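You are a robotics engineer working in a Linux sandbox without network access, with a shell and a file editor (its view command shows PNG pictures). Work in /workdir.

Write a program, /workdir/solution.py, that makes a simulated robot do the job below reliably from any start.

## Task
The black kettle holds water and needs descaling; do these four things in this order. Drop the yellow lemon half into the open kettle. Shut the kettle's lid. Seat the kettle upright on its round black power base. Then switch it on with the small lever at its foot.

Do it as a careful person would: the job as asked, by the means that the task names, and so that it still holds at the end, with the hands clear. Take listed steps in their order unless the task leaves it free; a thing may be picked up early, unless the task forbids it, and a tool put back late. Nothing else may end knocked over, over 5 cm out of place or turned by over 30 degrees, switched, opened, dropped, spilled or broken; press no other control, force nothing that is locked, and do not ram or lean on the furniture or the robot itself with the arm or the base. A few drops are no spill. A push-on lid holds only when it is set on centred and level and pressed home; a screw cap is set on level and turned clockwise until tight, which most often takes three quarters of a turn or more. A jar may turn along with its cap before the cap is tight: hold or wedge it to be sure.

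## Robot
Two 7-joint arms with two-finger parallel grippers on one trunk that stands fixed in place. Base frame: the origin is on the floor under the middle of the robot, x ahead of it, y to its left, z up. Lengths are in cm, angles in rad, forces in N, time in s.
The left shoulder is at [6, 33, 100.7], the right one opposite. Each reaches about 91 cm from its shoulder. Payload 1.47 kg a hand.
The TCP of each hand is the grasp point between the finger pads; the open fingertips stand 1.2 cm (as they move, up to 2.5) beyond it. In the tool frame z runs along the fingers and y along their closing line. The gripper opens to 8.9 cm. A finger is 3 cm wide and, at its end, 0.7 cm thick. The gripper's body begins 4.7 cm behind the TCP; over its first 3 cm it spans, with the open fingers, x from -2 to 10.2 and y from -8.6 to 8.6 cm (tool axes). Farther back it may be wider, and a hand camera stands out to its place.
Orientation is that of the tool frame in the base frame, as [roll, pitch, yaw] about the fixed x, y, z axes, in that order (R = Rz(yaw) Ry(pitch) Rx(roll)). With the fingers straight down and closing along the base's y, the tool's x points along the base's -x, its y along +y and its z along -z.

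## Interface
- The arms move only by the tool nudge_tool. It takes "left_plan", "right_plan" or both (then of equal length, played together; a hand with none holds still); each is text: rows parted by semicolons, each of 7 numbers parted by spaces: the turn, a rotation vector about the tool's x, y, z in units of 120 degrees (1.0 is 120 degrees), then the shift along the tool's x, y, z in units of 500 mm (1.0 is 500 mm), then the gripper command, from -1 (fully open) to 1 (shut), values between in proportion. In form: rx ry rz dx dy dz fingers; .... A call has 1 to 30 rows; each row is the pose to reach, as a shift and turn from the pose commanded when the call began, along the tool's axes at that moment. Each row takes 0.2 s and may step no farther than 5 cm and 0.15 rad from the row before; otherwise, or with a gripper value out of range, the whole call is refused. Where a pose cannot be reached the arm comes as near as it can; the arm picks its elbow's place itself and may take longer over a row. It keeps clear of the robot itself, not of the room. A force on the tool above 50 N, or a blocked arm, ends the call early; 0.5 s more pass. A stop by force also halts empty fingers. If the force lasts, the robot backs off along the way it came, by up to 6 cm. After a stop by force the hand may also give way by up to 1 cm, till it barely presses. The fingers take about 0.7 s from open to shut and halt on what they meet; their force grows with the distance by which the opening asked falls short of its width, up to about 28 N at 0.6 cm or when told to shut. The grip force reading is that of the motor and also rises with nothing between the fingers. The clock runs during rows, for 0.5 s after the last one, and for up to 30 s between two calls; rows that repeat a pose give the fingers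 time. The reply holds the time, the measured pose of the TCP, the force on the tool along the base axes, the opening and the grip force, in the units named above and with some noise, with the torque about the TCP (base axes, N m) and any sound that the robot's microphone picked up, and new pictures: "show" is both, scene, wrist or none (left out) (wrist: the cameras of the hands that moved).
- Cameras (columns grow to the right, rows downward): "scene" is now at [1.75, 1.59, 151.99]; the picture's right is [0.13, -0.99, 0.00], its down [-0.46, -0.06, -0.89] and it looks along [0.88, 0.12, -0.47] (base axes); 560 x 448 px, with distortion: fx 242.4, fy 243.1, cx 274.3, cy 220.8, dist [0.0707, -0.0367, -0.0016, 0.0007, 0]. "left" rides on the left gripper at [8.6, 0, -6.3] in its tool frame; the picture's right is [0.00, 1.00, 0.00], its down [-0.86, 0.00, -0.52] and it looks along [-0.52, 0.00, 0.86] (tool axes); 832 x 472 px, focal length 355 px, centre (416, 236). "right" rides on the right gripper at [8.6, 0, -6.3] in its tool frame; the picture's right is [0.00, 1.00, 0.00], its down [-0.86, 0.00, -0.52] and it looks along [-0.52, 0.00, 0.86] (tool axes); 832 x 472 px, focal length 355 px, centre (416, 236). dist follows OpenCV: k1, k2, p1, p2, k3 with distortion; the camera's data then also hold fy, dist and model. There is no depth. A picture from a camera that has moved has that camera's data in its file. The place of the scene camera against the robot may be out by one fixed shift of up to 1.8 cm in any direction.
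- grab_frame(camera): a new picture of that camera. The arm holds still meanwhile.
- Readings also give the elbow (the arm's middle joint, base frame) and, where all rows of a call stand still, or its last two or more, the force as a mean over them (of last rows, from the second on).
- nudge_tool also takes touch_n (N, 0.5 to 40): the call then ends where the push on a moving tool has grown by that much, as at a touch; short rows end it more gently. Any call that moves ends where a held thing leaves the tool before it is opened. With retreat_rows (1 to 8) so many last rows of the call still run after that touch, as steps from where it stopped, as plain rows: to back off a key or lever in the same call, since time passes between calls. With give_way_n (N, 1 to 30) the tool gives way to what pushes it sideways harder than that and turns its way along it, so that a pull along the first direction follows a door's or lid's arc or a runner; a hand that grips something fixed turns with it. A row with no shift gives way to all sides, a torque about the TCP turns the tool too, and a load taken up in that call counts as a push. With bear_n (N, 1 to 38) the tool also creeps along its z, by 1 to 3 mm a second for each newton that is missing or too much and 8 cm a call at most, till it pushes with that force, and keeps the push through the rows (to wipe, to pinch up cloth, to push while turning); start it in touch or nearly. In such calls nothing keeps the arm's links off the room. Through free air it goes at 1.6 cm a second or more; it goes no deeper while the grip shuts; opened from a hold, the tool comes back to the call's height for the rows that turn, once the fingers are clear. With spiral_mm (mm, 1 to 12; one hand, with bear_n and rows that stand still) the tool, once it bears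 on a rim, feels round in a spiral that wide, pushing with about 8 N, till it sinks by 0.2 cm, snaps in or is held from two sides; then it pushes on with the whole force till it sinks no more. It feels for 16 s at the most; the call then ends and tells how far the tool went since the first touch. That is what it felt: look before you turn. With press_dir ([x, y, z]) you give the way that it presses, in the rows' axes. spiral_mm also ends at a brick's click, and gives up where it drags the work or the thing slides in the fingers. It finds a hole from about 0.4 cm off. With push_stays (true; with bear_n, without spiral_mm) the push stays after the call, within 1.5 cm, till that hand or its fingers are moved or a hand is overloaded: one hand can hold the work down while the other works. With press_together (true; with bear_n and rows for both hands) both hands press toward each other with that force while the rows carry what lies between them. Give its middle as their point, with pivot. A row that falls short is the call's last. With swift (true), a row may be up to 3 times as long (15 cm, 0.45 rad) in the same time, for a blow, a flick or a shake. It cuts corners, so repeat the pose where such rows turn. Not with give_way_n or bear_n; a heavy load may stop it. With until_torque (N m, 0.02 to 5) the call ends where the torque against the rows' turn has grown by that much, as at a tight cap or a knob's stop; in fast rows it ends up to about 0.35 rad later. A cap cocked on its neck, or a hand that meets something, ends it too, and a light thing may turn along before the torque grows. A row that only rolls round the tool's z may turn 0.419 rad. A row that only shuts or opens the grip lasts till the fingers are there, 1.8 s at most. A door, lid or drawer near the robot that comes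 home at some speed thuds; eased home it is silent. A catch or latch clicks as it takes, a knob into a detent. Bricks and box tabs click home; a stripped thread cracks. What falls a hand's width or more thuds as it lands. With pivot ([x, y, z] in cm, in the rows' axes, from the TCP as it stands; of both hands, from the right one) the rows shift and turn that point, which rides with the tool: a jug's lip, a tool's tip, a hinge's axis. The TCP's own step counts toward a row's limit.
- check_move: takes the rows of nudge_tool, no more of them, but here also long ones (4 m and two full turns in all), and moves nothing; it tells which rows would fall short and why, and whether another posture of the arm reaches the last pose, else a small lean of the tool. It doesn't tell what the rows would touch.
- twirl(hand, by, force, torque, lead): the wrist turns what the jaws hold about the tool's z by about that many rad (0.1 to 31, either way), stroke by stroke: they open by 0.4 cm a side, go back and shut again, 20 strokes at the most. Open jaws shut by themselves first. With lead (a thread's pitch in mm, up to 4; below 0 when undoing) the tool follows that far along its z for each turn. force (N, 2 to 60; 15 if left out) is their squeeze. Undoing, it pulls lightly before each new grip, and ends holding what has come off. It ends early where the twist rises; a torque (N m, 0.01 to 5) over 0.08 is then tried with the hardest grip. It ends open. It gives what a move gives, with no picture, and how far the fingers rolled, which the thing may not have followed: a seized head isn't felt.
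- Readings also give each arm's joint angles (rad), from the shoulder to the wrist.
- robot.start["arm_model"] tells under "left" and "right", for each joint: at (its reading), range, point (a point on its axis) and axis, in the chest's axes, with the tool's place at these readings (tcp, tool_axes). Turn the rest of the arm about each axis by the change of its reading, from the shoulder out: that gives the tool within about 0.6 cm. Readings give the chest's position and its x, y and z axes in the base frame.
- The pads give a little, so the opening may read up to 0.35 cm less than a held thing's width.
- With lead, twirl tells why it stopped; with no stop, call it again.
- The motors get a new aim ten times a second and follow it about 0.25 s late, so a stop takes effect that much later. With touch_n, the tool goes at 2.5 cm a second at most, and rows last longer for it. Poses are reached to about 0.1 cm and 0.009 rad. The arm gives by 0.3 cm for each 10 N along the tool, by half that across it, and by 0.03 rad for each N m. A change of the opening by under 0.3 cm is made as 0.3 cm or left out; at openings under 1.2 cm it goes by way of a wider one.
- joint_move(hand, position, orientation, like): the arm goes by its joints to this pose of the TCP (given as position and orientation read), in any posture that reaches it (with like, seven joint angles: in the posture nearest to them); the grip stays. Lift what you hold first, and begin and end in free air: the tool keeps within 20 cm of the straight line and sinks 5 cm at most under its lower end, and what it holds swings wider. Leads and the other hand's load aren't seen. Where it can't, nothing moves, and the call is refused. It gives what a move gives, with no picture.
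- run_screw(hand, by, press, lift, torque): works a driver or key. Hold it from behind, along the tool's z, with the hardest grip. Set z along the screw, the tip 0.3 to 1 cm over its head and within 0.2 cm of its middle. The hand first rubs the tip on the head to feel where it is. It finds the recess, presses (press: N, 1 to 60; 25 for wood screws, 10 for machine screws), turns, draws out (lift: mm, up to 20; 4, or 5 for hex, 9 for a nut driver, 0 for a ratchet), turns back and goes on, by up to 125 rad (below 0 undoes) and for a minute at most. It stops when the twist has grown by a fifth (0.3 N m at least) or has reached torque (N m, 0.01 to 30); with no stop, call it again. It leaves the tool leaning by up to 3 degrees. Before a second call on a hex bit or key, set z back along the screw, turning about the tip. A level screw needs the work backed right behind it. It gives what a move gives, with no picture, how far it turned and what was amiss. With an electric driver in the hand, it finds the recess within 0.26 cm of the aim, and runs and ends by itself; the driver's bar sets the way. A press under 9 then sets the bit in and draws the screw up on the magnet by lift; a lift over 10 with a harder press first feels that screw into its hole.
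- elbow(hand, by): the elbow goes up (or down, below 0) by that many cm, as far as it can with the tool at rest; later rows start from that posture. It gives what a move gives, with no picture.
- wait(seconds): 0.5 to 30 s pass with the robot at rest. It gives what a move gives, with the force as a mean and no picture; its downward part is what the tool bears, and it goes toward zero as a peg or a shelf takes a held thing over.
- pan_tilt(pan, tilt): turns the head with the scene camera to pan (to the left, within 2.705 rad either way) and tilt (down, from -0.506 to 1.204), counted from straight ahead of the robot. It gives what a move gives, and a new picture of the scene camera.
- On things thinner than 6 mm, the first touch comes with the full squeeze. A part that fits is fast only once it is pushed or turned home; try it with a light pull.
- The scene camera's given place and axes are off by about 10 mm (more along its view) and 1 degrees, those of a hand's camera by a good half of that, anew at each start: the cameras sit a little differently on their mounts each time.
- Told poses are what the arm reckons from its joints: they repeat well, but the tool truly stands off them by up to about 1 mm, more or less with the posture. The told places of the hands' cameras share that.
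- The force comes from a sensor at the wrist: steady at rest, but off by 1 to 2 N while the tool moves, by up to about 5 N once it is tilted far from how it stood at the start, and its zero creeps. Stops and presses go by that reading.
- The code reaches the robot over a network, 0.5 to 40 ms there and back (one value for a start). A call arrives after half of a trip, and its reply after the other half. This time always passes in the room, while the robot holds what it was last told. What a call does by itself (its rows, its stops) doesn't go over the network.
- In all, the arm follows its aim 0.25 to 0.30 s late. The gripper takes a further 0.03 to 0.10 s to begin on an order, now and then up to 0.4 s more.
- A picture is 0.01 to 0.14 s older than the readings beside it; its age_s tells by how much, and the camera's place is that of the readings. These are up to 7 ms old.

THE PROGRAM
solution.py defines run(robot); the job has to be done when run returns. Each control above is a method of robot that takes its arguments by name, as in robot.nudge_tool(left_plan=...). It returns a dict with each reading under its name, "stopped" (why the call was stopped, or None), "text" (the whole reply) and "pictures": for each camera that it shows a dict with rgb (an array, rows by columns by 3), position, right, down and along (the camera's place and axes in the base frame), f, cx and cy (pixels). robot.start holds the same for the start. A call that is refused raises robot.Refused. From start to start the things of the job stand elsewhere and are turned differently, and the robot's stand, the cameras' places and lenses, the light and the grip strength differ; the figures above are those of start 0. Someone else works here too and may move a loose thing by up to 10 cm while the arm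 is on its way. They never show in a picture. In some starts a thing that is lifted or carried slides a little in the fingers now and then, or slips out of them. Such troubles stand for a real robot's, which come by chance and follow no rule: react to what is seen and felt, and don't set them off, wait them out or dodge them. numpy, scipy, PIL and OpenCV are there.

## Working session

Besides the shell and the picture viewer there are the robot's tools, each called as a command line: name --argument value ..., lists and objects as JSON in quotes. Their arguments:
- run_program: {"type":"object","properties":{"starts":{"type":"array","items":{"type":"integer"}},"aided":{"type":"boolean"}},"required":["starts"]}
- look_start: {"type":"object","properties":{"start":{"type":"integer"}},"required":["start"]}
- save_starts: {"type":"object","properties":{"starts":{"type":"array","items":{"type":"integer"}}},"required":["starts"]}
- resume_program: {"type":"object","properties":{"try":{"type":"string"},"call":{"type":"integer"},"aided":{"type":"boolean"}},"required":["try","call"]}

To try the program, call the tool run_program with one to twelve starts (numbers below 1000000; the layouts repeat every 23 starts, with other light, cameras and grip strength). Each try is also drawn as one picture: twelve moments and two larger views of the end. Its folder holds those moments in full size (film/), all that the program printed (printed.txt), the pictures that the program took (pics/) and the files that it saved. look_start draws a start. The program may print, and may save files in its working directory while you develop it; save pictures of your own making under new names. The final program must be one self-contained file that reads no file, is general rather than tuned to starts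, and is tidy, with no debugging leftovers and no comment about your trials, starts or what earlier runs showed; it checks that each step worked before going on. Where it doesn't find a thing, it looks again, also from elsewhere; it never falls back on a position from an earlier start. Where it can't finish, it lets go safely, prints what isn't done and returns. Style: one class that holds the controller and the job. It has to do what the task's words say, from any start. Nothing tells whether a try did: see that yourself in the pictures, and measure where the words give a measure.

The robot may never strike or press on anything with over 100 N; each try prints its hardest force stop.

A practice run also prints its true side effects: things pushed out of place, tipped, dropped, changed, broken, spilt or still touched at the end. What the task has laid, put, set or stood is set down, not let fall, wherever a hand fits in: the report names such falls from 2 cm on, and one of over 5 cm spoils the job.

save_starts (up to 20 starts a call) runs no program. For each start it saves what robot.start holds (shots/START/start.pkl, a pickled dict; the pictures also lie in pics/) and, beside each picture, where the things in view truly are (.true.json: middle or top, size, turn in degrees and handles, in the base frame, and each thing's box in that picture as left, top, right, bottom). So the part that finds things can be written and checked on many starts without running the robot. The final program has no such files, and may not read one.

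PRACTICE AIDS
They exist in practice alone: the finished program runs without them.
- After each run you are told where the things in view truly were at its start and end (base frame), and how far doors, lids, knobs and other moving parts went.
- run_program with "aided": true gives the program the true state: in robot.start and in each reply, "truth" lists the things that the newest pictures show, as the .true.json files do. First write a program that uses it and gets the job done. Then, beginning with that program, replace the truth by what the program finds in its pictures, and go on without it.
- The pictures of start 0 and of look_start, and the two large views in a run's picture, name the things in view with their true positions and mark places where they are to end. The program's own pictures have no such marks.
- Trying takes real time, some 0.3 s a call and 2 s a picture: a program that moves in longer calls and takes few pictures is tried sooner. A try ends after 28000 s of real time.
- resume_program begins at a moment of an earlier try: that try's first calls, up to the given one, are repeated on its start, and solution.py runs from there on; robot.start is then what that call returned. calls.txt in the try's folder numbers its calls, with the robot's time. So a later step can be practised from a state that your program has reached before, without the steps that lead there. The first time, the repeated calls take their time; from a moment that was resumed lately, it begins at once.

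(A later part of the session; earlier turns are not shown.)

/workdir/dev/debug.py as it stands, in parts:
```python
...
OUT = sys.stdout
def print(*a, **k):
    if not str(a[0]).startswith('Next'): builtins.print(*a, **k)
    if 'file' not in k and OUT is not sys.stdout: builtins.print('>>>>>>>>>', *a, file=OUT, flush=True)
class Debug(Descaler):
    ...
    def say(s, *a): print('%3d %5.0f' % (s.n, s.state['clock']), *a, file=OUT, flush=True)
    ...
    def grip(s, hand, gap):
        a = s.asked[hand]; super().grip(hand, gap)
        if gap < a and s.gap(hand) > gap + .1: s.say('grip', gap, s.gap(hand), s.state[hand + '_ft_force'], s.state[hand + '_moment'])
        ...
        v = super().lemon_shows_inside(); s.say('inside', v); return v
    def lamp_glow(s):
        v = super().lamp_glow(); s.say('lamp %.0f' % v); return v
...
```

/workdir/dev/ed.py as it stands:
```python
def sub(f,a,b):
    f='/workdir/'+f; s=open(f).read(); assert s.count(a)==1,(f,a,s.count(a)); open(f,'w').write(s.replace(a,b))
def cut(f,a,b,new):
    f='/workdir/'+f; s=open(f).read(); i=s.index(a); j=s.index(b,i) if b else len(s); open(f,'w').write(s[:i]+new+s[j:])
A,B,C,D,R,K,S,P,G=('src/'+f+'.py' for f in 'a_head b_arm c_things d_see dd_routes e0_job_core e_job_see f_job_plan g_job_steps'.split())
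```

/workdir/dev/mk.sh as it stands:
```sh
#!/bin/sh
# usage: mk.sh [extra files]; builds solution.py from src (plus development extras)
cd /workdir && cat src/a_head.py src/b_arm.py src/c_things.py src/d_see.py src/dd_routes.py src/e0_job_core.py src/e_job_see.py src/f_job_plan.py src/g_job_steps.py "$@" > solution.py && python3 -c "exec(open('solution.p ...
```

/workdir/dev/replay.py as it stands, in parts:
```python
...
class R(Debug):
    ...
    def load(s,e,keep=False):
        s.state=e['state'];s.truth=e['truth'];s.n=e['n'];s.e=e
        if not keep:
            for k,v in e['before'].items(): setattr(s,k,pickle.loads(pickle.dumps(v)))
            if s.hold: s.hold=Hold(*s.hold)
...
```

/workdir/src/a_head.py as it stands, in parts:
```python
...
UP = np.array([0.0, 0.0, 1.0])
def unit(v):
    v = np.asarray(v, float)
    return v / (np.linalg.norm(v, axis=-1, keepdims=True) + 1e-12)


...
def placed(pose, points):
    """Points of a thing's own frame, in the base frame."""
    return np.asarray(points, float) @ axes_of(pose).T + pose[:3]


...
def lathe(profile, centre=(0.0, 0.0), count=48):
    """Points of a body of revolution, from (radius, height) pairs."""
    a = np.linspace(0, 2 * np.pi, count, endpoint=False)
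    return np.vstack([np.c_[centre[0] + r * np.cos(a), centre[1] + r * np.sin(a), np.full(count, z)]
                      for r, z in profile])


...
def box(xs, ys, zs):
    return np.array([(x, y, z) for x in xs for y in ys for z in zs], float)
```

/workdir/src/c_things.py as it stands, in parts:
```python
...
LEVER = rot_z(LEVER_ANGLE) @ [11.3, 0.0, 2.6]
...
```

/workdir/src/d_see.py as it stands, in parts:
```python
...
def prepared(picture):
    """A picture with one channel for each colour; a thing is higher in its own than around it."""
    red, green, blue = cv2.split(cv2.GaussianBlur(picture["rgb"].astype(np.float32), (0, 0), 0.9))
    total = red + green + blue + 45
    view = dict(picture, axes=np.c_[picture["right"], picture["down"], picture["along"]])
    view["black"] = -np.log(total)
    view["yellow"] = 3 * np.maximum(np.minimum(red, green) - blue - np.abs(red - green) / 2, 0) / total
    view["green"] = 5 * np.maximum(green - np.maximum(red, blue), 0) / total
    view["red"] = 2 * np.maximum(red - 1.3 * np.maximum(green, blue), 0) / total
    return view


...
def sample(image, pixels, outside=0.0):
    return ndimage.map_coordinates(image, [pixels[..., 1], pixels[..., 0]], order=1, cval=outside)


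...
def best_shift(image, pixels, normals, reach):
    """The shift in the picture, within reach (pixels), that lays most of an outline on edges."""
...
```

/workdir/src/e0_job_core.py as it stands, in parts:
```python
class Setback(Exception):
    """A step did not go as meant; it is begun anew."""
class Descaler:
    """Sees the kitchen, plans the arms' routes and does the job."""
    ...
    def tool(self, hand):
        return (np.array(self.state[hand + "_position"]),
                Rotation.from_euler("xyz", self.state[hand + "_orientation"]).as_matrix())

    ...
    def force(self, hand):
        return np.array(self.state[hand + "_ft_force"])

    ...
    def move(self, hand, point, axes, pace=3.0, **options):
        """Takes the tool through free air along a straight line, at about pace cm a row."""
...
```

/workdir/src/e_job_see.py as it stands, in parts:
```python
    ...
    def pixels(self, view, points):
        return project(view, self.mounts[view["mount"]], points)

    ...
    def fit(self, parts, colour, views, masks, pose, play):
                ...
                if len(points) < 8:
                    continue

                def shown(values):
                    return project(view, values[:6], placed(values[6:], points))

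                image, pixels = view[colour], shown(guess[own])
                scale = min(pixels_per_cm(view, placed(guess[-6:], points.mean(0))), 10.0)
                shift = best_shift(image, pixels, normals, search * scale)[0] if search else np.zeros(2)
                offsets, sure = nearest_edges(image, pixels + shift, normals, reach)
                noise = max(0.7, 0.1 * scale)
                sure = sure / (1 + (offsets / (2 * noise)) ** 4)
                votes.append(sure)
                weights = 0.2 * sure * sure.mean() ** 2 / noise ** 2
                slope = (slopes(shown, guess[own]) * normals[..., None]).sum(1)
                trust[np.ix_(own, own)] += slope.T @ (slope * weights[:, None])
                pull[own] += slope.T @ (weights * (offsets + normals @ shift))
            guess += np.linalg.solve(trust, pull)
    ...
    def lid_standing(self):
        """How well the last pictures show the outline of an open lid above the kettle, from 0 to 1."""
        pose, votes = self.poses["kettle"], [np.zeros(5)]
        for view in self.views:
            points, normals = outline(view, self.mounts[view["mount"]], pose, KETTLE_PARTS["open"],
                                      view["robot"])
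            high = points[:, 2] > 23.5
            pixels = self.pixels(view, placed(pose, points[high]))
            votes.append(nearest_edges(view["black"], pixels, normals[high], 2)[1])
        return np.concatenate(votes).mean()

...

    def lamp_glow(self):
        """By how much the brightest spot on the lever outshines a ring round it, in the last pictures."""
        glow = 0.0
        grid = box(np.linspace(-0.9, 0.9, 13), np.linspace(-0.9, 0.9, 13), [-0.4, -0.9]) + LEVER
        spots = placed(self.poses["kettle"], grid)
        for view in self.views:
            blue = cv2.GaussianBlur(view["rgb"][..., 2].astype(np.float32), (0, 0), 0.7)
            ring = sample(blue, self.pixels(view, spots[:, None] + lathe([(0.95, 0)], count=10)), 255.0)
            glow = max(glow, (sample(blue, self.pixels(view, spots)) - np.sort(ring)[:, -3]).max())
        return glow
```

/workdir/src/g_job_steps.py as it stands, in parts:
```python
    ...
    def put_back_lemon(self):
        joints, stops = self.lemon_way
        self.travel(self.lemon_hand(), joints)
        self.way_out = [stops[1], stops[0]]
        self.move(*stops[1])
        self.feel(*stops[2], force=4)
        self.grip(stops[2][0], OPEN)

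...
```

```bash
cd /workdir; python3 - <<'EOF'
exec(open('/workdir/dev/ed.py').read())
sub(D,'''    view["yellow"] = 3 * np.maximum(np.minimum(red, green) - blue - np.abs(red - green) / 2, 0) / total
''','''    yellow = np.minimum(red, green) - blue - np.abs(red - green) / 2
    view["yellow"] = 3 * np.maximum(yellow, 0) / total
''')
sub(S,'''                shift = best_shift(image, pixels, normals, search * scale)[0] if search else np.zeros(2)
''','''                shift = np.zeros(2)
                if search:
                    shift = best_shift(image, pixels, normals, search * scale)[0]
''')
sub(S,'"""How well the last pictures show the outline of an open lid above the kettle, from 0 to 1."""','"""How well the last pictures show an open lid above the kettle, from 0 to 1."""')
cut(S,'    def lamp_glow',None,'''    def lamp_glow(self):
        """By how much the lever's brightest spot outshines a ring round it in the last pictures."""
        steps = np.linspace(-0.9, 0.9, 13)
        spots = placed(self.poses["kettle"], box(steps, steps, [-0.4, -0.9]) + LEVER)
        rings = spots[:, None] + lathe([(0.95, 0)], count=10)
        glow = 0.0
        for view in self.views:
            blue = cv2.GaussianBlur(view["rgb"][..., 2].astype(np.float32), (0, 0), 0.7)
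            around = np.sort(sample(blue, self.pixels(view, rings), 255.0))[:, -3]
            glow = max(glow, (sample(blue, self.pixels(view, spots)) - around).max())
        return glow

''')
EOF
cat > dev/faults.py <<'EOF'


# development only: provoke the recovery paths by falsifying beliefs or letting go
class Faulty(Debug):
    done = None
    def once(s, key):
        s.done = s.done or set()
        if key in s.done or s.luck.random() < 0.35: return False
        s.done.add(key); s.say('#### fault', key); return True
    def falsify(s, name):
        a = s.luck.uniform(0, 6.28); s.poses[name] = s.poses[name] + np.r_[s.luck.uniform(3, 10) * np.array([np.cos(a), np.sin(a)]), 0, 0, 0, 0]
    def plan(s, builder, hand):
        if builder is take_route and hand == 'left' and s.once('lemon belief'): s.falsify('lemon')
        if builder is lid_route and hand == 'left' and s.once('kettle belief'): s.falsify('kettle')
        return super().plan(builder, hand)
    def release_lemon(s, hand):
        if s.once('put back'):
            s.put_back_lemon(); raise Setback('test of putting back')
        super().release_lemon(hand)
    brings = 0
    def bring(s, origin, yaw, pace):
        super().bring(origin, yaw, pace)
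        if s.lid == 'shut':
            s.brings += 1
            if s.brings == 2 and s.once('let go'):
                h = s.hold.hand; s.grip(h, 7.4); s.grip(h, 0.0)
def run(robot):
    global OUT; OUT = open('trace.txt', 'w')
    job = Faulty(robot); job.luck = np.random.default_rng(int(1000 * abs(robot.start['left_position'][2])))
    job.run()
EOF
dev/mk.sh dev/debug.py dev/faults.py;  awk 'length>100{print FILENAME": "FNR": "length}' src/*.py
```

```text
1506 solution.py
```

run_program --starts '[51,52,54,46,50,55]' --aided true

```text
start 51: the program ran to its end; ended at 332 s after 251 calls; force stops 0; side effects: kettle base was pushed out of place; picture: runs/020_start51/film.png
truly, at the start (base frame, cm): lemon half middle [71.3, 42.4, 93.0], turned -127.0 degrees; kettle middle [57.7, -12.1, 100.8], turned 89.0 degrees; kettle lid middle [57.7, -9.9, 116.6], turned to 81.8 degrees (shut 0.0, open 82.0); kettle base top [84.7, 0.9, 92.7], turned -101.0 degrees; kettle switch middle [67.4, -9.9, 93.2], turned to 0.0 degrees (shut 0.0, open 14.0)
truly, at the end (base frame, cm): kettle middle [90.6, 5.2, 102.4], turned -147.0 degrees; kettle lid middle [93.0, 6.7, 112.5], turned to -0.0 degrees (shut 0.0, open 82.0); kettle switch middle [83.5, 12.0, 93.8], turned to 14.0 degrees (shut 0.0, open 14.0); sponge middle [59.8, 38.0, 92.6]
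truly, parts that move: kettle lid turns from 0 (shut) to 82 (open) degrees: 81.8 at the start, -0 to 81.8 on the way, -0 at the end; kettle switch turns from 0 (shut) to 14 (open) degrees: 0 at the start, 0 to 14 on the way, 14 at the end; top sink unit drawer slides from 0 (shut) to 475 (open) mm: 0 at the start, 0 to 0 on the way, 0 at the end; tap lever turns from 0 (shut) to 40 (open) degrees: -0 at the start, -0 to -0 on the way, -0 at the end; second sink unit drawer slides from 0 (shut) to 475 (open) mm: 0 at the start, 0 to 0 on the way, 0 at the end
Setback: the lemon has been moved.
Setback: test of putting back.
Setback: the kettle has been moved.
Setback: the kettle has slipped in the fingers.
Done.

start 52: the program ran to its end; ended at 253 s after 204 calls; force stops 0; side effects: none; picture: runs/020_start52/film.png
truly, at the start (base frame, cm): lemon half middle [58.8, 35.2, 93.0], turned 110.0 degrees; kettle middle [52.8, 8.5, 100.8], turned -5.0 degrees; kettle lid middle [55.0, 8.4, 116.6], turned to 81.8 degrees (shut 0.0, open 82.0); kettle base top [73.3, -16.6, 92.7], turned 98.0 degrees; kettle switch middle [54.3, -1.3, 93.2], turned to 0.0 degrees (shut 0.0, open 14.0)
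truly, at the end (base frame, cm): kettle middle [72.1, -19.6, 102.4], turned -107.0 degrees; kettle lid middle [73.0, -16.9, 112.5], turned to -0.0 degrees (shut 0.0, open 82.0); kettle switch middle [62.3, -19.0, 93.9], turned to 14.0 degrees (shut 0.0, open 14.0); kettle base plug middle [80.2, -24.0, 108.0], turned -135.0 degrees; kettle base cord middle [73.1, -29.4, 97.5]
truly, parts that move: kettle lid turns from 0 (shut) to 82 (open) degrees: 81.8 at the start, -0 to 81.8 on the way, -0 at the end; kettle switch turns from 0 (shut) to 14 (open) degrees: 0 at the start, 0 to 14 on the way, 14 at the end; top sink unit drawer slides from 0 (shut) to 475 (open) mm: 0 at the start, 0 to 0 on the way, 0 at the end; second sink unit drawer slides from 0 (shut) to 475 (open) mm: 0 at the start, 0 to 0 on the way, 0 at the end
Setback: test of putting back.
Setback: the lemon has been moved.
Done.

start 54: the program ran to its end; ended at 236 s after 187 calls; force stops 0; side effects: none; picture: runs/020_start54/film.png
truly, at the start (base frame, cm): lemon half middle [69.3, 29.3, 93.0], turned -55.0 degrees; kettle middle [60.4, -1.6, 100.8], turned -90.0 degrees; kettle lid middle [60.4, -3.7, 116.6], turned to 81.8 degrees (shut 0.0, open 82.0); kettle base top [89.6, -16.5, 92.7], turned -53.0 degrees; kettle switch middle [50.7, -4.0, 93.2], turned to 0.0 degrees (shut 0.0, open 14.0)
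truly, at the end (base frame, cm): kettle middle [87.8, -19.1, 102.4], turned -125.0 degrees; kettle lid middle [89.4, -16.9, 112.5], turned to -0.0 degrees (shut 0.0, open 82.0); kettle switch middle [78.6, -15.6, 93.8], turned to 14.0 degrees (shut 0.0, open 14.0); sponge middle [59.8, 33.0, 92.6]
truly, parts that move: kettle lid turns from 0 (shut) to 82 (open) degrees: 81.8 at the start, -0 to 81.8 on the way, -0 at the end; kettle switch turns from 0 (shut) to 14 (open) degrees: 0 at the start, 0 to 14 on the way, 14 at the end; top sink unit drawer slides from 0 (shut) to 475 (open) mm: 0 at the start, 0 to 0 on the way, 0 at the end; second sink unit drawer slides from 0 (shut) to 475 (open) mm: 0 at the start, 0 to 0 on the way, 0 at the end
Setback: test of putting back.
Setback: the lemon has been moved.
Done.

start 46: the program ran to its end; ended at 225 s after 189 calls; force stops 0; side effects: none; picture: runs/020_start46/film.png
truly, at the start (base frame, cm): lemon half middle [60.2, 29.9, 93.0], turned -132.0 degrees; kettle middle [72.2, -10.4, 100.8], turned -179.0 degrees; kettle lid middle [70.0, -10.5, 116.6], turned to 81.8 degrees (shut 0.0, open 82.0); kettle base top [84.7, 5.9, 92.7], turned -82.0 degrees; kettle switch middle [69.5, -0.8, 93.2], turned to 0.0 degrees (shut 0.0, open 14.0)
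truly, at the end (base frame, cm): kettle middle [81.7, 4.7, 102.4], turned -156.0 degrees; kettle lid middle [84.3, 5.8, 112.5], turned to -0.0 degrees (shut 0.0, open 82.0); kettle switch middle [75.7, 12.5, 93.9], turned to 14.0 degrees (shut 0.0, open 14.0); sponge middle [59.8, 43.0, 92.6]
truly, parts that move: kettle lid turns from 0 (shut) to 82 (open) degrees: 81.8 at the start, -0 to 81.8 on the way, -0 at the end; kettle switch turns from 0 (shut) to 14 (open) degrees: 0 at the start, 0 to 14 on the way, 14 at the end; top sink unit drawer slides from 0 (shut) to 475 (open) mm: 0 at the start, 0 to 0 on the way, 0 at the end; second sink unit drawer slides from 0 (shut) to 475 (open) mm: 0 at the start, 0 to 0 on the way, 0 at the end
Setback: test of putting back.
Setback: the lemon has been moved.
Done.

start 50: the program ran to its end; ended at 1005 s after 771 calls; force stops 0; side effects: kettle base was pushed out of place; picture: runs/020_start50/film.png
truly, at the start (base frame, cm): lemon half middle [73.2, 9.8, 93.0], turned 54.0 degrees; kettle middle [64.0, -13.4, 100.8], turned -130.0 degrees; kettle lid middle [62.6, -15.1, 116.6], turned to 81.8 degrees (shut 0.0, open 82.0); kettle base top [94.5, 19.7, 92.7], turned -174.0 degrees; kettle switch middle [55.0, -9.1, 93.2], turned to 0.0 degrees (shut 0.0, open 14.0)
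truly, at the end (base frame, cm): kettle middle [54.4, -8.4, 100.8], turned -161.0 degrees; kettle lid middle [57.0, -7.6, 110.9], turned to -0.0 degrees (shut 0.0, open 82.0); kettle base top [98.6, 24.0, 92.7], turned 170.0 degrees; kettle switch middle [48.9, -0.1, 93.2], turned to 0.0 degrees (shut 0.0, open 14.0); sponge middle [59.8, 38.0, 92.6]
truly, parts that move: kettle lid turns from 0 (shut) to 82 (open) degrees: 81.8 at the start, -0 to 81.8 on the way, -0 at the end; kettle switch turns from 0 (shut) to 14 (open) degrees: 0 at the start, 0 to 0 on the way, 0 at the end; top sink unit drawer slides from 0 (shut) to 475 (open) mm: 0 at the start, 0 to 0 on the way, 0 at the end; second sink unit drawer slides from 0 (shut) to 475 (open) mm: 0 at the start, 0 to 0 on the way, 0 at the end; third sink unit drawer slides from 0 (shut) to 475 (open) mm: 0 at the start, 0 to 0 on the way, 0 at the end; tap spout turns from 0 (shut) to 60 (open) degrees: 0 at the start, 0 to 0 on the way, 0 at the end
Setback: the lemon has been moved.
Setback: the kettle has been moved.
Not done: seat the kettle on its base; switch the kettle on

start 55: the program ran to its end; ended at 286 s after 239 calls; force stops 0; side effects: none; picture: runs/020_start55/film.png
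truly, at the start (base frame, cm): lemon half middle [56.9, 17.2, 93.0], turned -55.0 degrees; kettle middle [78.9, -19.3, 100.8], turned -66.0 degrees; kettle lid middle [79.8, -21.3, 116.6], turned to 81.8 degrees (shut 0.0, open 82.0); kettle base top [86.2, 9.0, 92.7], turned 176.0 degrees; kettle switch middle [71.0, -25.4, 93.2], turned to 0.0 degrees (shut 0.0, open 14.0)
truly, at the end (base frame, cm): kettle middle [85.8, 5.8, 102.4], turned -102.0 degrees; kettle lid middle [86.4, 8.5, 112.5], turned to -0.0 degrees (shut 0.0, open 82.0); kettle switch middle [76.0, 5.4, 93.9], turned to 14.0 degrees (shut 0.0, open 14.0); sponge middle [64.8, 33.0, 92.6]
truly, parts that move: kettle lid turns from 0 (shut) to 82 (open) degrees: 81.8 at the start, -0 to 81.8 on the way, -0 at the end; kettle switch turns from 0 (shut) to 14 (open) degrees: 0 at the start, 0 to 14 on the way, 14 at the end; top sink unit drawer slides from 0 (shut) to 475 (open) mm: 0 at the start, 0 to 0 on the way, 0 at the end; second sink unit drawer slides from 0 (shut) to 475 (open) mm: 0 at the start, 0 to 0 on the way, 0 at the end
Setback: test of putting back.
Setback: the kettle has been moved.
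Done.
```

```bash
cd /workdir; grep -v " lid " runs/020_start50/trace.txt | cut -c1-175 | head -120
```

```text
 12    12 look  K69/49(-0.1 -0.2 z-0.0 y4 t0.0/0) B82/45(0.5 -0.1) C56[ 47.91 -25.35  91.     0.01] K86(-0.2 -0.1 z0.0 y0 t0.0/0) B82(0.4 -0.1) C56/56[ 47.82 -25.33  91.     0
>>>>>>>>> Next: drop the lemon into the kettle.
 12    12 #### fault lemon belief
 12    12 == approach take_route left 0.3 [0.35 0.54 0.03 0.48 0.   0.5 ]
 17    24 look  K88(-0.1 0.1 z-0.0 y0 t0.0/0) B85(0.0 -0.4) L2/83(-0.0 -0.1)
>>>>>>>>> Setback: the lemon has been moved.
 23    31 look  K88(-0.1 -0.0 z-0.0 y-0 t0.0/0) B84(0.5 0.0) L75(0.1 0.3)
>>>>>>>>> Next: drop the lemon into the kettle.
 23    31 == approach take_route left 0.4 [0.44 0.5  0.13 0.8  0.   0.88]
 29    39 look  K87(-0.1 0.0 z-0.0 y0 t0.0/0) B85(-0.0 -0.3) L81(-0.1 -0.0)
 33    42 look  K87(-0.1 0.0 z-0.0 y0 t0.0/0) B71(-0.0 -0.3) L79(-0.0 -0.1)
 35    48 grip 4.8 5.35 [0.0, 0.0, 0.1] [0.03, -0.05, 0.07]
 37    51 == approach drop_route left 2.6 [0.33 0.04 0.88 0.   0.45 0.28]
 42    54 look  K88(-0.1 0.0 z0.0 y0 t0.0/0) B69(0.7 0.1)
 46    57 look  K88(-0.0 0.0 z0.0 y-0 t0.0/0) B0/31MISS
 51    63 look  K87(-0.1 -0.0 z0.0 y-0 t0.0/0) B0/33MISS
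 52    65 heard: thud
 56    67 look  K87(-0.1 -0.1 z0.0 y-0 t0.0/0) B0/35MISS
 56    67 inside True
 65    77 look  K88(-0.1 -0.0 z-0.0 y-0 t0.0/0) B84(0.4 -0.0)
>>>>>>>>> Next: shut the lid.
 65    77 #### fault kettle belief
 65    77 == approach lid_route right 0.7 [0.64 0.23 0.54 0.32 0.47 0.86]
 71    88 look  K14/84(0.0 -0.0 z-0.0 y0 t0.0/0) B84(0.3 0.0)
>>>>>>>>> Setback: the kettle has been moved.
 78    98 look  K88(-0.0 -0.0 z-0.0 y-0 t0.0/0) B84(0.5 0.0)
>>>>>>>>> Next: shut the lid.
 78    98 == approach lid_route right 0.3 [0.65 0.3  0.48 0.42 0.16 0.73]
 84   111 look  K85(-0.0 -0.1 z-0.0 y-0 t0.0/0) B83(0.3 0.0)
 88   113 look  K85(-0.0 -0.1 z0.0 y-0 t0.0/0) B83(0.2 0.0)
 89   118 heard: click
 97   125 look  K86(-0.0 -0.0 z0.0 y-0 t0.0/0) B83(0.3 0.1)
>>>>>>>>> Next: seat the kettle on its base.
 97   125 == approach seat_route(None,) left 1.5 [0.59 0.3  0.24 0.48 0.61 0.33]
106   138 look  K83(-0.0 -0.0 z0.0 y-0 t0.0/0) B77(0.3 0.1)
110   141 look  K86(-0.1 -0.1 z0.0 y-0 t0.0/0) B77(0.2 0.1)
113   148 grip 0.0 4.95 [-0.1, 0.5, 0.1] [-0.54, 0.46, 0.16]
118   153 look  K87(0.1 -0.0 z0.1 y1 t1.1/1) B53/64(0.3 0.1)
120   167 #### fault let go
122   170 grip 0.0 6.0 [-0.2, 0.0, -8.3] [-0.96, 0.89, 0.18]
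125   170 look  K76(-1.2 -0.3 z-0.4 y2 t7.9/9) B40/50MISS
130   181 look  K78(-0.1 0.2 z0.1 y1 t1.3/1) BMISS
132   186 STOP stopped in row 13 (left hand): the force on the tool changed by as much as was asked; the  [-1.7, -1.2, -8.0] [0.5, 0.9, -1.5]
146   204 look  K76(0.1 -0.2 z0.1 y-1 t0.6/0) B28/49MISS
156   214 look  K80(0.1 -0.0 z0.1 y-0 t0.1/0) B53/79(0.2 -0.0)
>>>>>>>>> Next: seat the kettle on its base.
156   214 == approach shift_routehandle_hold() left 4.5 [0.64 0.51 0.25 0.47 0.   0.05]
167   230 look  K78(-0.0 0.1 z0.1 y-0 t0.1/0) B42/50MISS
171   233 look  K78(-0.2 0.1 z0.0 y-0 t0.6/0) B41/35MISS
174   240 grip 0.0 4.67 [-2.1, -2.0, -0.2] [-0.49, 0.48, 0.18]
180   245 look  K79(0.2 0.0 z0.3 y-1 t1.7/3) BMISS
185   260 look  K80(0.1 0.0 z0.1 y-0 t0.9/1) B67/49(0.2 0.2)
187   266 STOP stopped in row 13 (left hand): the force on the tool changed by as much as was asked; the  [0.0, -0.4, -7.6] [0.5, 1.0, -1.3]
202   285 look  K85(-0.0 0.0 z-0.0 y-1 t0.0/0) B77(0.4 0.1)
>>>>>>>>> Next: seat the kettle on its base.
202   285 == approach shift_routehandle_hold() left 1.2 [0.86 0.59 0.08 0.5  0.45 0.54]
212   302 look  K85(0.0 0.0 z0.0 y-1 t0.0/0) B63/63(0.2 0.2)
216   305 look  K83(-0.0 0.0 z-0.0 y-1 t0.0/0) B72(0.3 0.2)
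218   310 grip 0.0 4.92 [-1.7, -0.1, 1.1] [-0.42, 0.73, 0.18]
224   316 look  K80(0.1 -0.0 z0.2 y-1 t1.0/1) B70(0.3 0.2)
228   321 look  K83(-0.0 -0.1 z0.0 y-0 t0.4/0) B75(0.3 0.2)
230   325 STOP stopped in row 12 (left hand): the force on the tool changed by as much as was asked; the  [-1.9, -0.7, -6.3] [0.8, 0.9, -1.0]
245   343 look  K87(-0.0 0.0 z0.0 y-0 t0.0/0) B77(0.3 0.1)
>>>>>>>>> Next: seat the kettle on its base.
245   343 == approach shift_routehandle_hold() left 0.8 [0.93 0.57 0.18 0.5  0.54 0.58]
265   370 look  K86(0.0 0.0 z0.0 y-0 t0.0/0) B72(0.2 0.2)
269   372 look  K85(-0.0 0.0 z0.0 y-0 t0.0/0) B76(0.3 0.3)
271   379 grip 0.0 5.0 [0.4, 0.6, -0.2] [-0.4, 0.64, 0.18]
276   383 look  K84(0.1 -0.0 z0.1 y0 t0.6/1) B75(0.3 0.2)
280   386 look  K81(0.0 -0.0 z0.1 y-0 t0.6/1) B74(0.2 0.2)
282   391 STOP stopped in row 11 (left hand): the force on the tool changed by as much as was asked; the  [-0.5, -1.0, -5.9] [0.7, 0.9, -1.1]
296   408 look  K87(-0.0 0.0 z0.0 y-1 t0.0/0) B77(0.3 0.1)
>>>>>>>>> Next: seat the kettle on its base.
296   408 == approach shift_routehandle_hold() right 0.7 [0.33 0.18 0.87 0.5  0.65 0.51]
304   423 look  K83(-0.0 -0.1 z-0.0 y-0 t0.0/0) B75(0.4 0.0)
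308   425 look  K79(-0.0 -0.1 z-0.0 y-0 t0.0/0) B74(0.4 0.0)
310   430 grip 0.0 4.92 [1.6, -0.6, 0.0] [-0.3, 0.69, 0.12]
316   436 look  K79(0.1 0.0 z0.1 y-0 t0.4/1) B75(0.4 0.0)
320   438 look  K77(-0.0 -0.1 z-0.0 y0 t0.1/0) B75(0.4 0.0)
321   441 STOP stopped in row 11 (right hand): the force on the tool changed by as much as was asked; the [-0.2, 0.1, -0.4] [-0.1, -1.1, -8.0]
335   459 look  K87(0.0 -0.0 z0.0 y0 t0.0/0) B77(0.3 0.1)
>>>>>>>>> Next: seat the kettle on its base.
335   459 == approach shift_routehandle_hold() left 0.7 [0.94 0.54 0.06 0.49 0.69 0.43]
344   474 look  K86(0.1 0.0 z0.0 y0 t0.0/0) B75(0.3 0.3)
348   476 look  K85(0.0 -0.0 z0.0 y0 t0.0/0) B75(0.2 0.3)
350   482 grip 0.0 5.0 [-2.0, 1.0, 1.1] [-0.47, 0.65, 0.19]
356   487 look  K82(0.1 0.0 z0.1 y0 t0.9/1) B75(0.2 0.3)
360   490 look  K85(-0.0 -0.2 z0.0 y-0 t0.7/0) B76(0.3 0.3)
362   494 STOP stopped in row 11 (left hand): the force on the tool changed by as much as was asked; the  [-0.9, -0.6, -8.7] [0.9, 0.6, -1.3]
379   515 look  K89(-0.0 0.0 z0.0 y-0 t0.0/0) B78(0.3 0.1)
>>>>>>>>> Next: seat the kettle on its base.
379   515 == approach shift_routehandle_hold() right 0.4 [0.41 0.27 0.33 0.5  0.66 0.51]
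387   527 look  K85(-0.0 -0.0 z-0.0 y-0 t0.0/0) B77(0.3 0.0)
391   529 look  K81(0.0 -0.1 z-0.0 y-0 t0.0/0) B75(0.4 0.0)
393   535 grip 0.0 4.95 [1.7, -0.6, 0.0] [-0.25, 0.73, 0.15]
397   537 look  K78(0.2 -0.0 z0.2 y-0 t1.1/1) B76(0.4 0.0)
401   539 look  K79(0.1 -0.0 z0.1 y-0 t0.3/0) B77(0.4 0.0)
403   544 STOP stopped in row 11 (right hand): the force on the tool changed by as much as was asked; the [-0.5, 0.2, -0.4] [0.9, -0.3, -8.6]
418   563 look  K88(0.1 -0.0 z0.0 y-0 t0.0/0) B78(0.3 0.1)
>>>>>>>>> Next: seat the kettle on its base.
418   563 == approach shift_routehandle_hold() right 0.4 [0.15 0.16 0.32 0.5  0.66 0.49]
426   575 look  K85(0.0 -0.0 z0.0 y0 t0.0/0) B77(0.4 0.0)
430   578 look  K81(0.1 -0.1 z-0.0 y-0 t0.0/0) B76(0.4 0.0)
432   584 grip 0.0 4.95 [2.1, -0.2, 0.3] [-0.37, 0.67, 0.27]
436   585 look  K76(0.0 -0.0 z0.1 y0 t0.6/1) B77(0.4 0.0)
441   589 look  K79(-0.1 -0.1 z0.1 y-0 t0.3/0) B77(0.4 0.0)
443   593 STOP stopped in row 11 (right hand): the force on the tool changed by as much as was asked; the [-0.4, 0.3, -0.1] [0.7, -0.3, -9.1]
457   612 look  K86(0.1 -0.0 z-0.0 y-0 t0.0/0) B77(0.3 0.1)
>>>>>>>>> Next: seat the kettle on its base.
457   612 == approach shift_routehandle_hold() right 0.6 [0.   0.91 0.49 0.5  0.69 0.46]
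465   626 look  K86(0.0 -0.1 z0.0 y-0 t0.0/0) B78(0.4 0.0)
469   628 look  K81(0.0 -0.1 z-0.0 y-0 t0.0/0) B76(0.4 0.0)
471   635 grip 0.0 5.0 [1.5, 0.1, -2.9] [-0.46, 0.99, 0.21]
476   639 look  K81(0.1 -0.0 z0.1 y0 t0.6/1) B77(0.4 0.0)
480   641 look  K79(-0.1 -0.1 z0.1 y0 t0.2/0) B78(0.4 0.0)
482   645 STOP stopped in row 11 (right hand): the force on the tool changed by as much as was asked; the [-0.5, 0.3, 0.1] [1.0, -0.9, -9.5]
497   664 look  K88(0.1 -0.0 z0.0 y-0 t0.0/0) B77(0.3 0.1)
>>>>>>>>> Next: seat the kettle on its base.
497   664 == approach shift_routehandle_hold() right 0.5 [0.44 0.03 0.62 0.49 0.71 0.43]
505   676 look  K82(0.0 -0.0 z-0.0 y-0 t0.0/0) B76(0.4 0.0)
```

```bash
cd /workdir; grep -v " lid " runs/020_start51/trace.txt | cut -c1-175 | sed -n '/seat the kettle/,$p'
```

```text
>>>>>>>>> Next: seat the kettle on its base.
133   169 == approach seat_route(None,) right 1.7 [0.11 0.56 0.39 0.7  0.31 0.64]
142   183 look  K60/59(0.1 0.1 z0.0 y-0 t0.0/0) B74(0.3 -0.0)
146   189 look  K63/23(-0.0 0.1 z0.0 y-1 t0.0/0) B78(0.2 0.0)
148   198 grip 0.0 4.89 [-5.1, 1.6, 1.0] [0.95, -0.03, 0.0]
153   202 look  K66(-0.1 0.6 z0.0 y-1 t3.9/5) B77(0.2 0.0)
155   210 #### fault let go
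157   212 grip 0.0 5.97 [-6.4, 0.9, -7.9] [1.21, 0.48, -0.42]
160   212 look  K34MISS B70(0.1 0.1)
165   221 look  K12MISS BMISS
>>>>>>>>> Setback: the kettle has slipped in the fingers.
178   236 look  K14/79(0.1 -0.1 z0.0 y-0 t0.0/0) B7/78(-0.1 -0.3)
>>>>>>>>> Next: seat the kettle on its base.
178   236 == approach seat_route(None,) left 1.6 [0.91 0.3  0.39 0.51 0.04 0.47]
186   251 look  K81(0.0 0.0 z0.0 y-0 t0.0/0) B49/31(0.1 -0.0)
190   253 look  K80(0.0 -0.0 z-0.0 y-0 t0.0/0) B68/68(-0.0 -0.1)
192   260 grip 0.0 4.95 [-0.5, 0.6, 1.4] [-0.29, 0.85, 0.05]
197   264 look  K75(-0.0 -0.0 z0.1 y-0 t0.4/0) B49/49(0.1 -0.0)
201   266 look  K76(0.0 -0.0 z0.0 y-0 t0.1/0) B49/49(0.1 -0.0)
206   278 look  K83(-0.2 -0.0 z0.1 y-0 t0.6/0) BMISS
208   283 STOP stopped in row 14 (left hand): the force on the tool changed by as much as was asked; the  [-0.6, -0.5, -5.4] [-6.4, -0.2, 0.3]
222   300 look  K81(-0.1 -0.3 z0.0 y-1 t0.6/0) B86(0.1 -0.1)
>>>>>>>>> Next: switch the kettle on.
222   300 == approach lever_route left 0.5 [0.49 0.08 0.99 0.66 0.45 0.05]
231   310 look  K82(0.1 -0.1 z-0.0 y-1 t0.8/0) B84(-0.0 -0.0)
235   312 look  K78(-0.2 -0.3 z-0.1 y-1 t0.7/0) B76(-0.2 -0.0)
237   319 heard: click
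237   319 STOP stopped in row 22 (left hand): the force on the tool changed by as much as was asked; the  [-1.1, -0.2, 1.8] [-6.5, 0.1, 0.2]
242   323 look  K78(-0.1 -0.2 z-0.1 y-0 t0.4/0) B85(-0.0 -0.1)
242   323 lamp 154
251   332 look  K80(-0.1 -0.4 z-0.0 y-1 t1.1/0) B85(0.1 -0.1)
>>>>>>>>> Done.
251   332 end cpu 74
```

```bash
cd /workdir; cat > dev/q12.py <<'EOF'
import os
exec(open('/workdir/dev/lib.py').read())
for p in sorted(glob.glob('/workdir/runs/0[12]*/log.pkl')):
    run=p.split('/')[-2]
    if run[:3] not in ('013','015','019','020'): continue
    L=pickle.load(open(p,'rb')); line='';
    for e in L:
        h=e['before']['hold']
        if not h:
            if line and line[-1]!='|': line+=' |'
            first=None; continue
        st=e['state']; hand=h[0]; pt=np.array(st[hand+'_position']); k=e['truth']['kettle']
        line+=' %.1f(%.0f,%.1f)'%(pt[2]-k['centre'][2],st[hand+'_ft_force'][2],st[hand+'_finger_gap'])
    print(run,line[:230])
EOF
python3 dev/q12.py; grep -B6 -A12 "MISS" runs/019_start32/trace.txt | cut -c1-150 | head -40
```

```text
 44    51 heard: thud
 48    53 look  K78(-0.2 0.1 z-0.0 y1 t0.0/0) B81(-0.1 0.1)
 48    53 inside False
 61    67 look  K87(-0.2 0.1 z-0.0 y-1 t0.0/0) B81(-0.0 0.1)
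 61    67 lid 0.83
>>>>>>>>> Next: drop the lemon into the kettle.
 65    69 look  K87(-0.2 0.1 z-0.0 y-1 t0.0/0) B81(-0.0 0.1) LMISS
 75    81 look  K85(-0.1 0.1 z0.0 y-0 t0.0/0) B91(0.0 0.0) LMISS
 83    90 look  K89(-0.1 -0.0 z-0.0 y-0 t0.0/0) B82(-0.0 0.1) LMISS
 91    98 look  K88(-0.1 0.2 z-0.0 y-1 t0.0/0) B81(-0.0 0.1) LMISS
 95   100 look  K87(-0.2 0.2 z-0.0 y-1 t0.0/0) B82(-0.0 0.1)
 95   100 lid 0.83
>>>>>>>>> Next: shut the lid.
 95   100 == approach lid_route right 0.6 [0.55 0.07 0.29 0.46 0.17 0.08]
101   111 look  K85(-0.0 0.0 z-0.0 y-0 t0.0/0) B87(0.0 0.0)
105   113 look  K84(-0.1 -0.0 z-0.0 y-0 t0.0/0) B87(-0.0 -0.0)
106   118 heard: click
115   126 look  K89(-0.2 0.1 z-0.0 y-1 t0.0/0) B81(-0.0 0.1)
115   126 lid 0.08
>>>>>>>>> Next: seat the kettle on its base.
115   126 == approach seat_route(None,) right 2.0 [0.93 0.39 0.36 0.39 0.97 0.68]
126   141 look  K79(-0.1 0.1 z0.0 y-0 t0.0/0) B81(-0.0 0.1)
130   143 look  K78(-0.1 0.0 z0.0 y-0 t0.0/0) B82(-0.0 0.1)
132   149 grip 0.0 4.76 [1.0, -2.9, 1.1] [-1.16, -0.37, 0.0]
137   154 look  K78(0.2 -0.5 z-0.1 y-0 t3.1/3) B79(-0.0 0.0)
141   159 look  K80(-0.2 -0.0 z0.0 y-0 t1.0/1) B81(0.0 0.1)
146   169 look  K76(0.1 -0.1 z0.1 y-0 t0.2/1) B79MISS
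148   174 STOP stopped in row 14 (right hand): the force on the tool changed by as much as was asked; the [1.1, 3.2, 0.2] [-0.2, -1.7, -4.7]
165   196 look  K83(0.2 -0.1 z-0.1 y-1 t0.6/0) B86(0.0 0.1)
165   196 lid 0.13
>>>>>>>>> Next: switch the kettle on.
165   196 == approach lever_route right 0.5 [0.54 0.05 0.04 0.32 0.59 0.39]
174   206 look  K78(0.0 0.0 z-0.1 y-0 t0.6/0) B87(-0.0 0.0)
178   208 look  K80(-0.2 -0.0 z-0.0 y-0 t1.0/0) B81(-0.2 -0.0)
179   213 heard: click
184   217 look  K79(0.0 -0.0 z-0.1 y-0 t0.4/0) B88(-0.1 0.0)
184   217 lamp 180
193   226 look  K83(0.3 -0.2 z-0.1 y-1 t0.8/0) B85(-0.0 0.0)
193   226 lid 0.13Traceback (most recent call last):
  File "/workdir/dev/q12.py", line 8, in <module>
    h=e['before']['hold']
      ~~~~~~~~~~~^^^^^^^^
KeyError: 'hold'
```

```bash
cd /workdir; sed -i "s/('013','015','019','020')/('015','019','020')/" dev/q12.py; python3 dev/q12.py
```

```text
015_start0  2.1(-14,4.8) 2.3(-14,4.8) |
015_start1 
015_start10  2.9(-13,5.1) 2.7(-14,4.8) | 1.8(-12,4.8) 2.0(-12,4.8) 2.3(-12,4.7) | 1.6(-7,4.5) 2.0(-12,4.5) | 2.4(-10,4.7) 2.4(-12,4.7) | 1.8(-6,4.5) 2.2(-12,4.5) | 1.6(-12,4.5) 2.0(-12,4.5) |
015_start11  1.8(-14,4.8) 1.9(-14,4.7) |
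015_start25  2.0(-15,4.8) 2.1(-15,4.8) 2.1(-14,4.8) |
015_start26  2.0(-14,5.0) 2.2(-15,5.0) | 2.1(-15,4.9) 2.3(-15,4.9) 2.3(-15,4.9) |
015_start4  2.2(-15,4.9) 2.2(-15,4.9) 2.2(-15,4.9) |
015_start5  2.1(-15,4.9) 2.1(-14,4.9) 1.9(-15,4.8) |
015_start6  2.0(-14,5.0) 2.8(-14,4.9) 2.7(-14,4.9) |
015_start7  8.9(-15,1.2) 9.2(-14,1.2) | 1.9(-14,4.8) 2.1(-14,4.8) 2.1(-14,4.8) |
015_start8  1.9(-14,4.8) 2.1(-14,4.8) 2.0(-14,4.8) |
015_start9  2.0(-14,4.9) 2.3(-15,4.9) 2.3(-14,4.9) |
019_start23  2.0(-14,4.9) 2.3(-14,4.9) 2.3(-14,4.9) |
019_start24  1.6(-14,4.8) 2.0(-14,4.7) 2.1(-14,4.7) |
019_start27  2.1(-14,4.8) 2.3(-14,4.8) 2.2(-14,4.8) |
019_start28  1.7(-13,4.6) 2.0(-13,4.6) 1.9(-14,4.6) | 1.9(-13,4.6) 1.9(-14,4.6) 2.3(-14,4.6) 2.4(-14,4.6) 2.5(-14,4.6) |
019_start29  2.0(-16,4.5) 2.3(-14,4.5) 2.8(-12,4.5) |
019_start30  9.4(-13,1.2) | 9.2(-14,1.2) 9.2(-14,1.3) | 1.7(-15,4.8) 2.0(-15,4.8) 2.4(-15,4.7) |
019_start31  1.9(-14,4.8) 1.9(-14,4.8) 1.9(-15,4.8) | 1.9(-14,4.6) 2.3(-15,4.6) 2.3(-15,4.6) 2.2(-13,4.6) 2.2(-15,4.6) |
019_start32  3.1(-13,5.3) 2.9(-13,5.2) 2.9(-12,5.2) |
019_start33  1.9(-14,4.8) 1.9(-13,4.8) | 1.9(-14,4.8) 2.2(-14,4.8) 2.6(-14,4.8) | 1.7(-14,4.5) 2.4(-14,4.5) 2.5(-14,4.5) 2.7(-14,4.4) 2.8(-13,4.4) |
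019_start34  2.1(-18,4.8) 2.4(-18,4.8) 2.2(-18,4.8) | 1.8(-18,4.6) 2.2(-18,4.6) 2.3(-18,4.6) 2.2(-14,4.6) 2.5(-18,4.5) | 2.1(-19,4.7) 2.4(-18,4.7) 2.3(-19,4.7) 2.4(-19,4.7) 2.3(-19,4.7) | 2.2(-19,4.7) 2.5(-19,4.7) 2.5(-19,4.7) 2.5(-17,4.7) 2.
019_start48  1.9(-15,4.8) 2.2(-15,4.8) 2.3(-15,4.8) |
019_start49  2.0(-15,4.8) 2.2(-14,4.7) | 1.9(-14,4.8) 2.0(-14,4.8) 2.2(-14,4.8) |
020_start46  1.9(-16,4.6) 3.9(-10,4.8) 3.2(-16,4.8) |
020_start50  2.1(-15,5.0) 4.3(-8,6.0) 3.2(-14,5.9) | 2.0(-14,4.8) 2.2(-14,4.8) | 2.0(-15,4.9) 2.0(-15,4.9) | 2.0(-15,5.0) 2.0(-15,5.0) | 2.1(-14,5.0) 2.1(-14,5.0) | 2.0(-15,5.0) 2.2(-15,5.0) | 2.0(-14,5.0) 2.0(-14,5.0) | 2.0(-14,5.0) 2.2(-15,
020_start51  3.3(-14,5.6) 3.6(-8,6.0) 2.9(1,3.4) | 2.3(-13,5.0) 2.3(-13,5.0) 2.3(-13,5.0) |
020_start52  1.8(-13,4.6) 3.9(-8,4.8) 3.2(-14,4.8) |
020_start54  1.9(-14,4.8) 3.8(-8,5.0) 3.0(-8,4.9) |
020_start55  1.8(-16,4.7) 2.7(-16,4.7) 2.8(-15,4.7) |
```

```bash
cd /workdir; grep -v " lid " runs/020_start55/trace.txt | cut -c1-150 | sed -n '/seat the kettle/,$p' | head -12; grep -n "" runs/020_start55/calls.txt | sed -n '150,200p' | cut -c1-120; cat dev/mkres.py; python3 - <<'EOF'
import pickle,glob,numpy as np
w=[]
for p in sorted(glob.glob('/workdir/runs/01[59]*/calls.pkl')):
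    C=pickle.load(open(p,'rb')); L=pickle.load(open(p.replace('calls','log'),'rb'))
    for a,b in zip(L,L[1:]):
        if b['before']['hold'] and not a['before']['hold']:
            h=b['before']['hold'][0]; g=[i for i,c in enumerate(C) if a['n']<c[0]<=b['n'] and c[3][h+'_finger_gap']<a['state'][h+'_finger_gap']-1.4][0]
            w.append(round(C[g-1][3][h+'_ft_force'][2]-b['state'][h+'_ft_force'][2],1))
print(w)
EOF
```

```text
>>>>>>>>> Next: seat the kettle on its base.
162   190 == approach seat_route(None,) right 2.1 [0.98 0.37 0.53 0.39 0.67 0.05]
173   204 look  K81(-0.0 -0.1 z0.0 y-0 t0.0/0) B78(0.1 -0.0)
177   206 look  K77(-0.0 -0.1 z-0.0 y-0 t0.0/0) B78(0.1 0.0)
179   211 grip 0.0 4.72 [3.6, -3.1, -1.4] [-1.04, -0.55, 0.26]
184   216 look  K79(-0.1 0.2 z0.1 y0 t2.2/2) B77(0.1 0.0)
188   222 look  K75(0.1 -0.0 z0.0 y-0 t0.3/1) B77(0.1 0.0)
193   232 look  K69(0.3 -0.1 z-0.0 y0 t1.1/1) BMISS
195   237 STOP stopped in row 14 (right hand): the force on the tool changed by as much as was asked; the [0.4, 0.0, 0.0] [3.5, -2.5, -7.6]
212   257 look  K79(0.4 -0.2 z-0.1 y-1 t1.3/0) B83(0.2 0.1)
>>>>>>>>> Next: switch the kettle on.
212   257 == approach lever_route right 0.5 [0.54 0.07 0.64 0.24 0.52 0.43]
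150:150 176.9 s grab_frame
151:151 176.9 s grab_frame
152:152 177.0 s grab_frame
153:153 181.6 s nudge_tool
154:154 183.2 s nudge_tool
155:155 184.6 s joint_move
156:156 185.8 s joint_move
157:157 186.9 s joint_move
158:158 188.6 s nudge_tool
159:159 189.7 s pan_tilt
160:160 189.7 s grab_frame
161:161 189.8 s grab_frame
162:162 189.8 s grab_frame
163:163 194.6 s joint_move
164:164 196.0 s joint_move
165:165 197.5 s joint_move
166:166 198.8 s joint_move
167:167 200.1 s joint_move
168:168 201.4 s joint_move
169:169 202.6 s joint_move
170:170 204.0 s nudge_tool
171:171 204.0 s grab_frame
172:172 204.1 s grab_frame
173:173 204.2 s grab_frame
174:174 206.2 s nudge_tool
175:175 206.2 s grab_frame
176:176 206.2 s grab_frame
177:177 206.3 s grab_frame
178:178 210.1 s nudge_tool
179:179 211.4 s nudge_tool
180:180 214.9 s nudge_tool
181:181 216.3 s nudge_tool
182:182 216.3 s grab_frame
183:183 216.4 s grab_frame
184:184 216.4 s grab_frame
185:185 221.5 s nudge_tool
186:186 221.6 s grab_frame
187:187 221.6 s grab_frame
188:188 221.7 s grab_frame
189:189 230.4 s nudge_tool
190:190 231.6 s nudge_tool
191:191 231.6 s grab_frame
192:192 231.7 s grab_frame
193:193 231.8 s grab_frame
194:194 233.3 s nudge_tool
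195:195 236.6 s nudge_tool
196:196 237.6 s nudge_tool
197:197 238.5 s nudge_tool
198:198 241.8 s nudge_tool
199:199 243.4 s nudge_tool
200:200 245.1 s nudge_tool
# usage: mkres.py run n  -> prints code that restores the program's knowledge at look n of that run
exec(open('/workdir/dev/replay.py').read())
e=[x for x in logs(sys.argv[1]) if x['n']==int(sys.argv[2])][0]
r=R(); r.load(e); r.say=lambda *a:None; r.look(*e['names'])
print('KNOWN=dict(poses={%s},mounts=np.array(%r),mount_trust=np.array(%r),lid=%r)'%(','.join('%r:np.array(%r)'%(k,v.tolist()) for k,v in r.poses.items()),r.mounts.tolist(),r.mount_trust.tolist(),r.lid))
if r.hold: print('KNOWN["hold"]=Hold(%r,np.array(%r),np.array(%r));KNOWN["asked"]={%r:0.0,%r:OPEN}'%(r.hold.hand,r.hold.offset.tolist(),r.hold.axes.tolist(),r.hold.hand,OTHER[r.hold.hand]))
[14.5, 13.4, 14.5, 8.9, 12.2, 8.0, 14.4, 15.0, 14.2, 14.1, 14.5, 14.5, 14.2, 14.5, 14.7, 13.9, 14.3, 14.2, 14.1, 14.1, 14.4, 14.2, 14.0, 14.6, 14.2, 14.0, 14.4, 14.2, 14.3, 13.9, 13.8, 14.5, 14.4, 14.3, 14.4, 14.6, 14.4, 14.8, 14.0, 14.8, 14.4, 14.4, 14.2]
```

```bash
cd /workdir; cat > dev/x_touch.py <<'EOF'


def run(robot):
    s = Descaler(robot); h = 'right'; s.asked[h] = 0.0
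    point, axes = s.tool(h)
    way = np.array([0.3, 1.0, 0.0]); way = unit(way)
    # first down to 0.5 cm over the counter, then sideways while the fingers open half way along
    s.move(h, point - 3.5 * UP, axes, 1.0); builtins.print(s.force(h))
    rows = []
    for k in range(1, 17):
        d = 0.5 * k * way @ axes / 50
        rows.append('0 0 0 %.5f %.5f %.5f %.2f' % (*d, 1.0 if k < 5 else -0.45))
    r = robot.nudge_tool(right_plan='; '.join(rows), touch_n=6)
    builtins.print(r['stopped'], r['right_ft_force'], np.array(r['right_position']) - point, r['right_finger_gap'])
EOF
dev/mk.sh dev/debug.py dev/x_touch.py
```

```text
1490 solution.py
```

resume_program --try "020_start55" --call 184 --aided true

```text
start 55: the program ran to its end; ended at 221 s after 2 calls; force stops 0; side effects: none; picture: runs/021_start55/film.png
truly, at the start (base frame, cm): lemon half middle [56.9, 17.2, 93.0], turned -55.0 degrees; kettle middle [78.9, -19.3, 100.8], turned -66.0 degrees; kettle lid middle [79.8, -21.3, 116.6], turned to 81.8 degrees (shut 0.0, open 82.0); kettle base top [86.2, 9.0, 92.7], turned 176.0 degrees; kettle switch middle [71.0, -25.4, 93.2], turned to 0.0 degrees (shut 0.0, open 14.0)
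truly, at the end (base frame, cm): lemon half middle [75.7, -12.3, 94.2], turned -76.0 degrees; kettle middle [79.7, -17.8, 100.8], turned -65.0 degrees; kettle lid middle [78.6, -15.2, 110.9], turned to -0.0 degrees (shut 0.0, open 82.0); kettle base top [86.2, 9.0, 92.7], turned 176.0 degrees; kettle switch middle [72.0, -24.0, 93.2], turned to 0.0 degrees (shut 0.0, open 14.0); kettle base plug middle [113.7, -10.2, 108.0], turned -90.0 degrees; kettle base cord middle [106.5, -2.8, 94.2]; kettle base middle [86.2, 9.0, 92.1], turned -94.0 degrees; top sink unit drawer middle [77.5, 2.1, 78.7], slid to 0.0 (shut 0.0, open 47.5); sponge middle [64.8, 33.0, 92.6]
truly, parts that move: kettle lid turns from 0 (shut) to 82 (open) degrees: 81.8 at the start, -0 to 81.8 on the way, -0 at the end; kettle switch turns from 0 (shut) to 14 (open) degrees: 0 at the start, 0 to 0 on the way, 0 at the end; top sink unit drawer slides from 0 (shut) to 475 (open) mm: 0 at the start, 0 to 0 on the way, 0 at the end; second sink unit drawer slides from 0 (shut) to 475 (open) mm: 0 at the start, 0 to 0 on the way, 0 at the end
[  2.8  -1.3 -15.7]
stopped in row 6 (right hand): the force on the tool changed by as much as was asked; the commanded pose now lies on the row's line, as far along as the tool got [3.3, -0.9, -1.3] [ 0.56  1.8  -3.06] 6.4
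```

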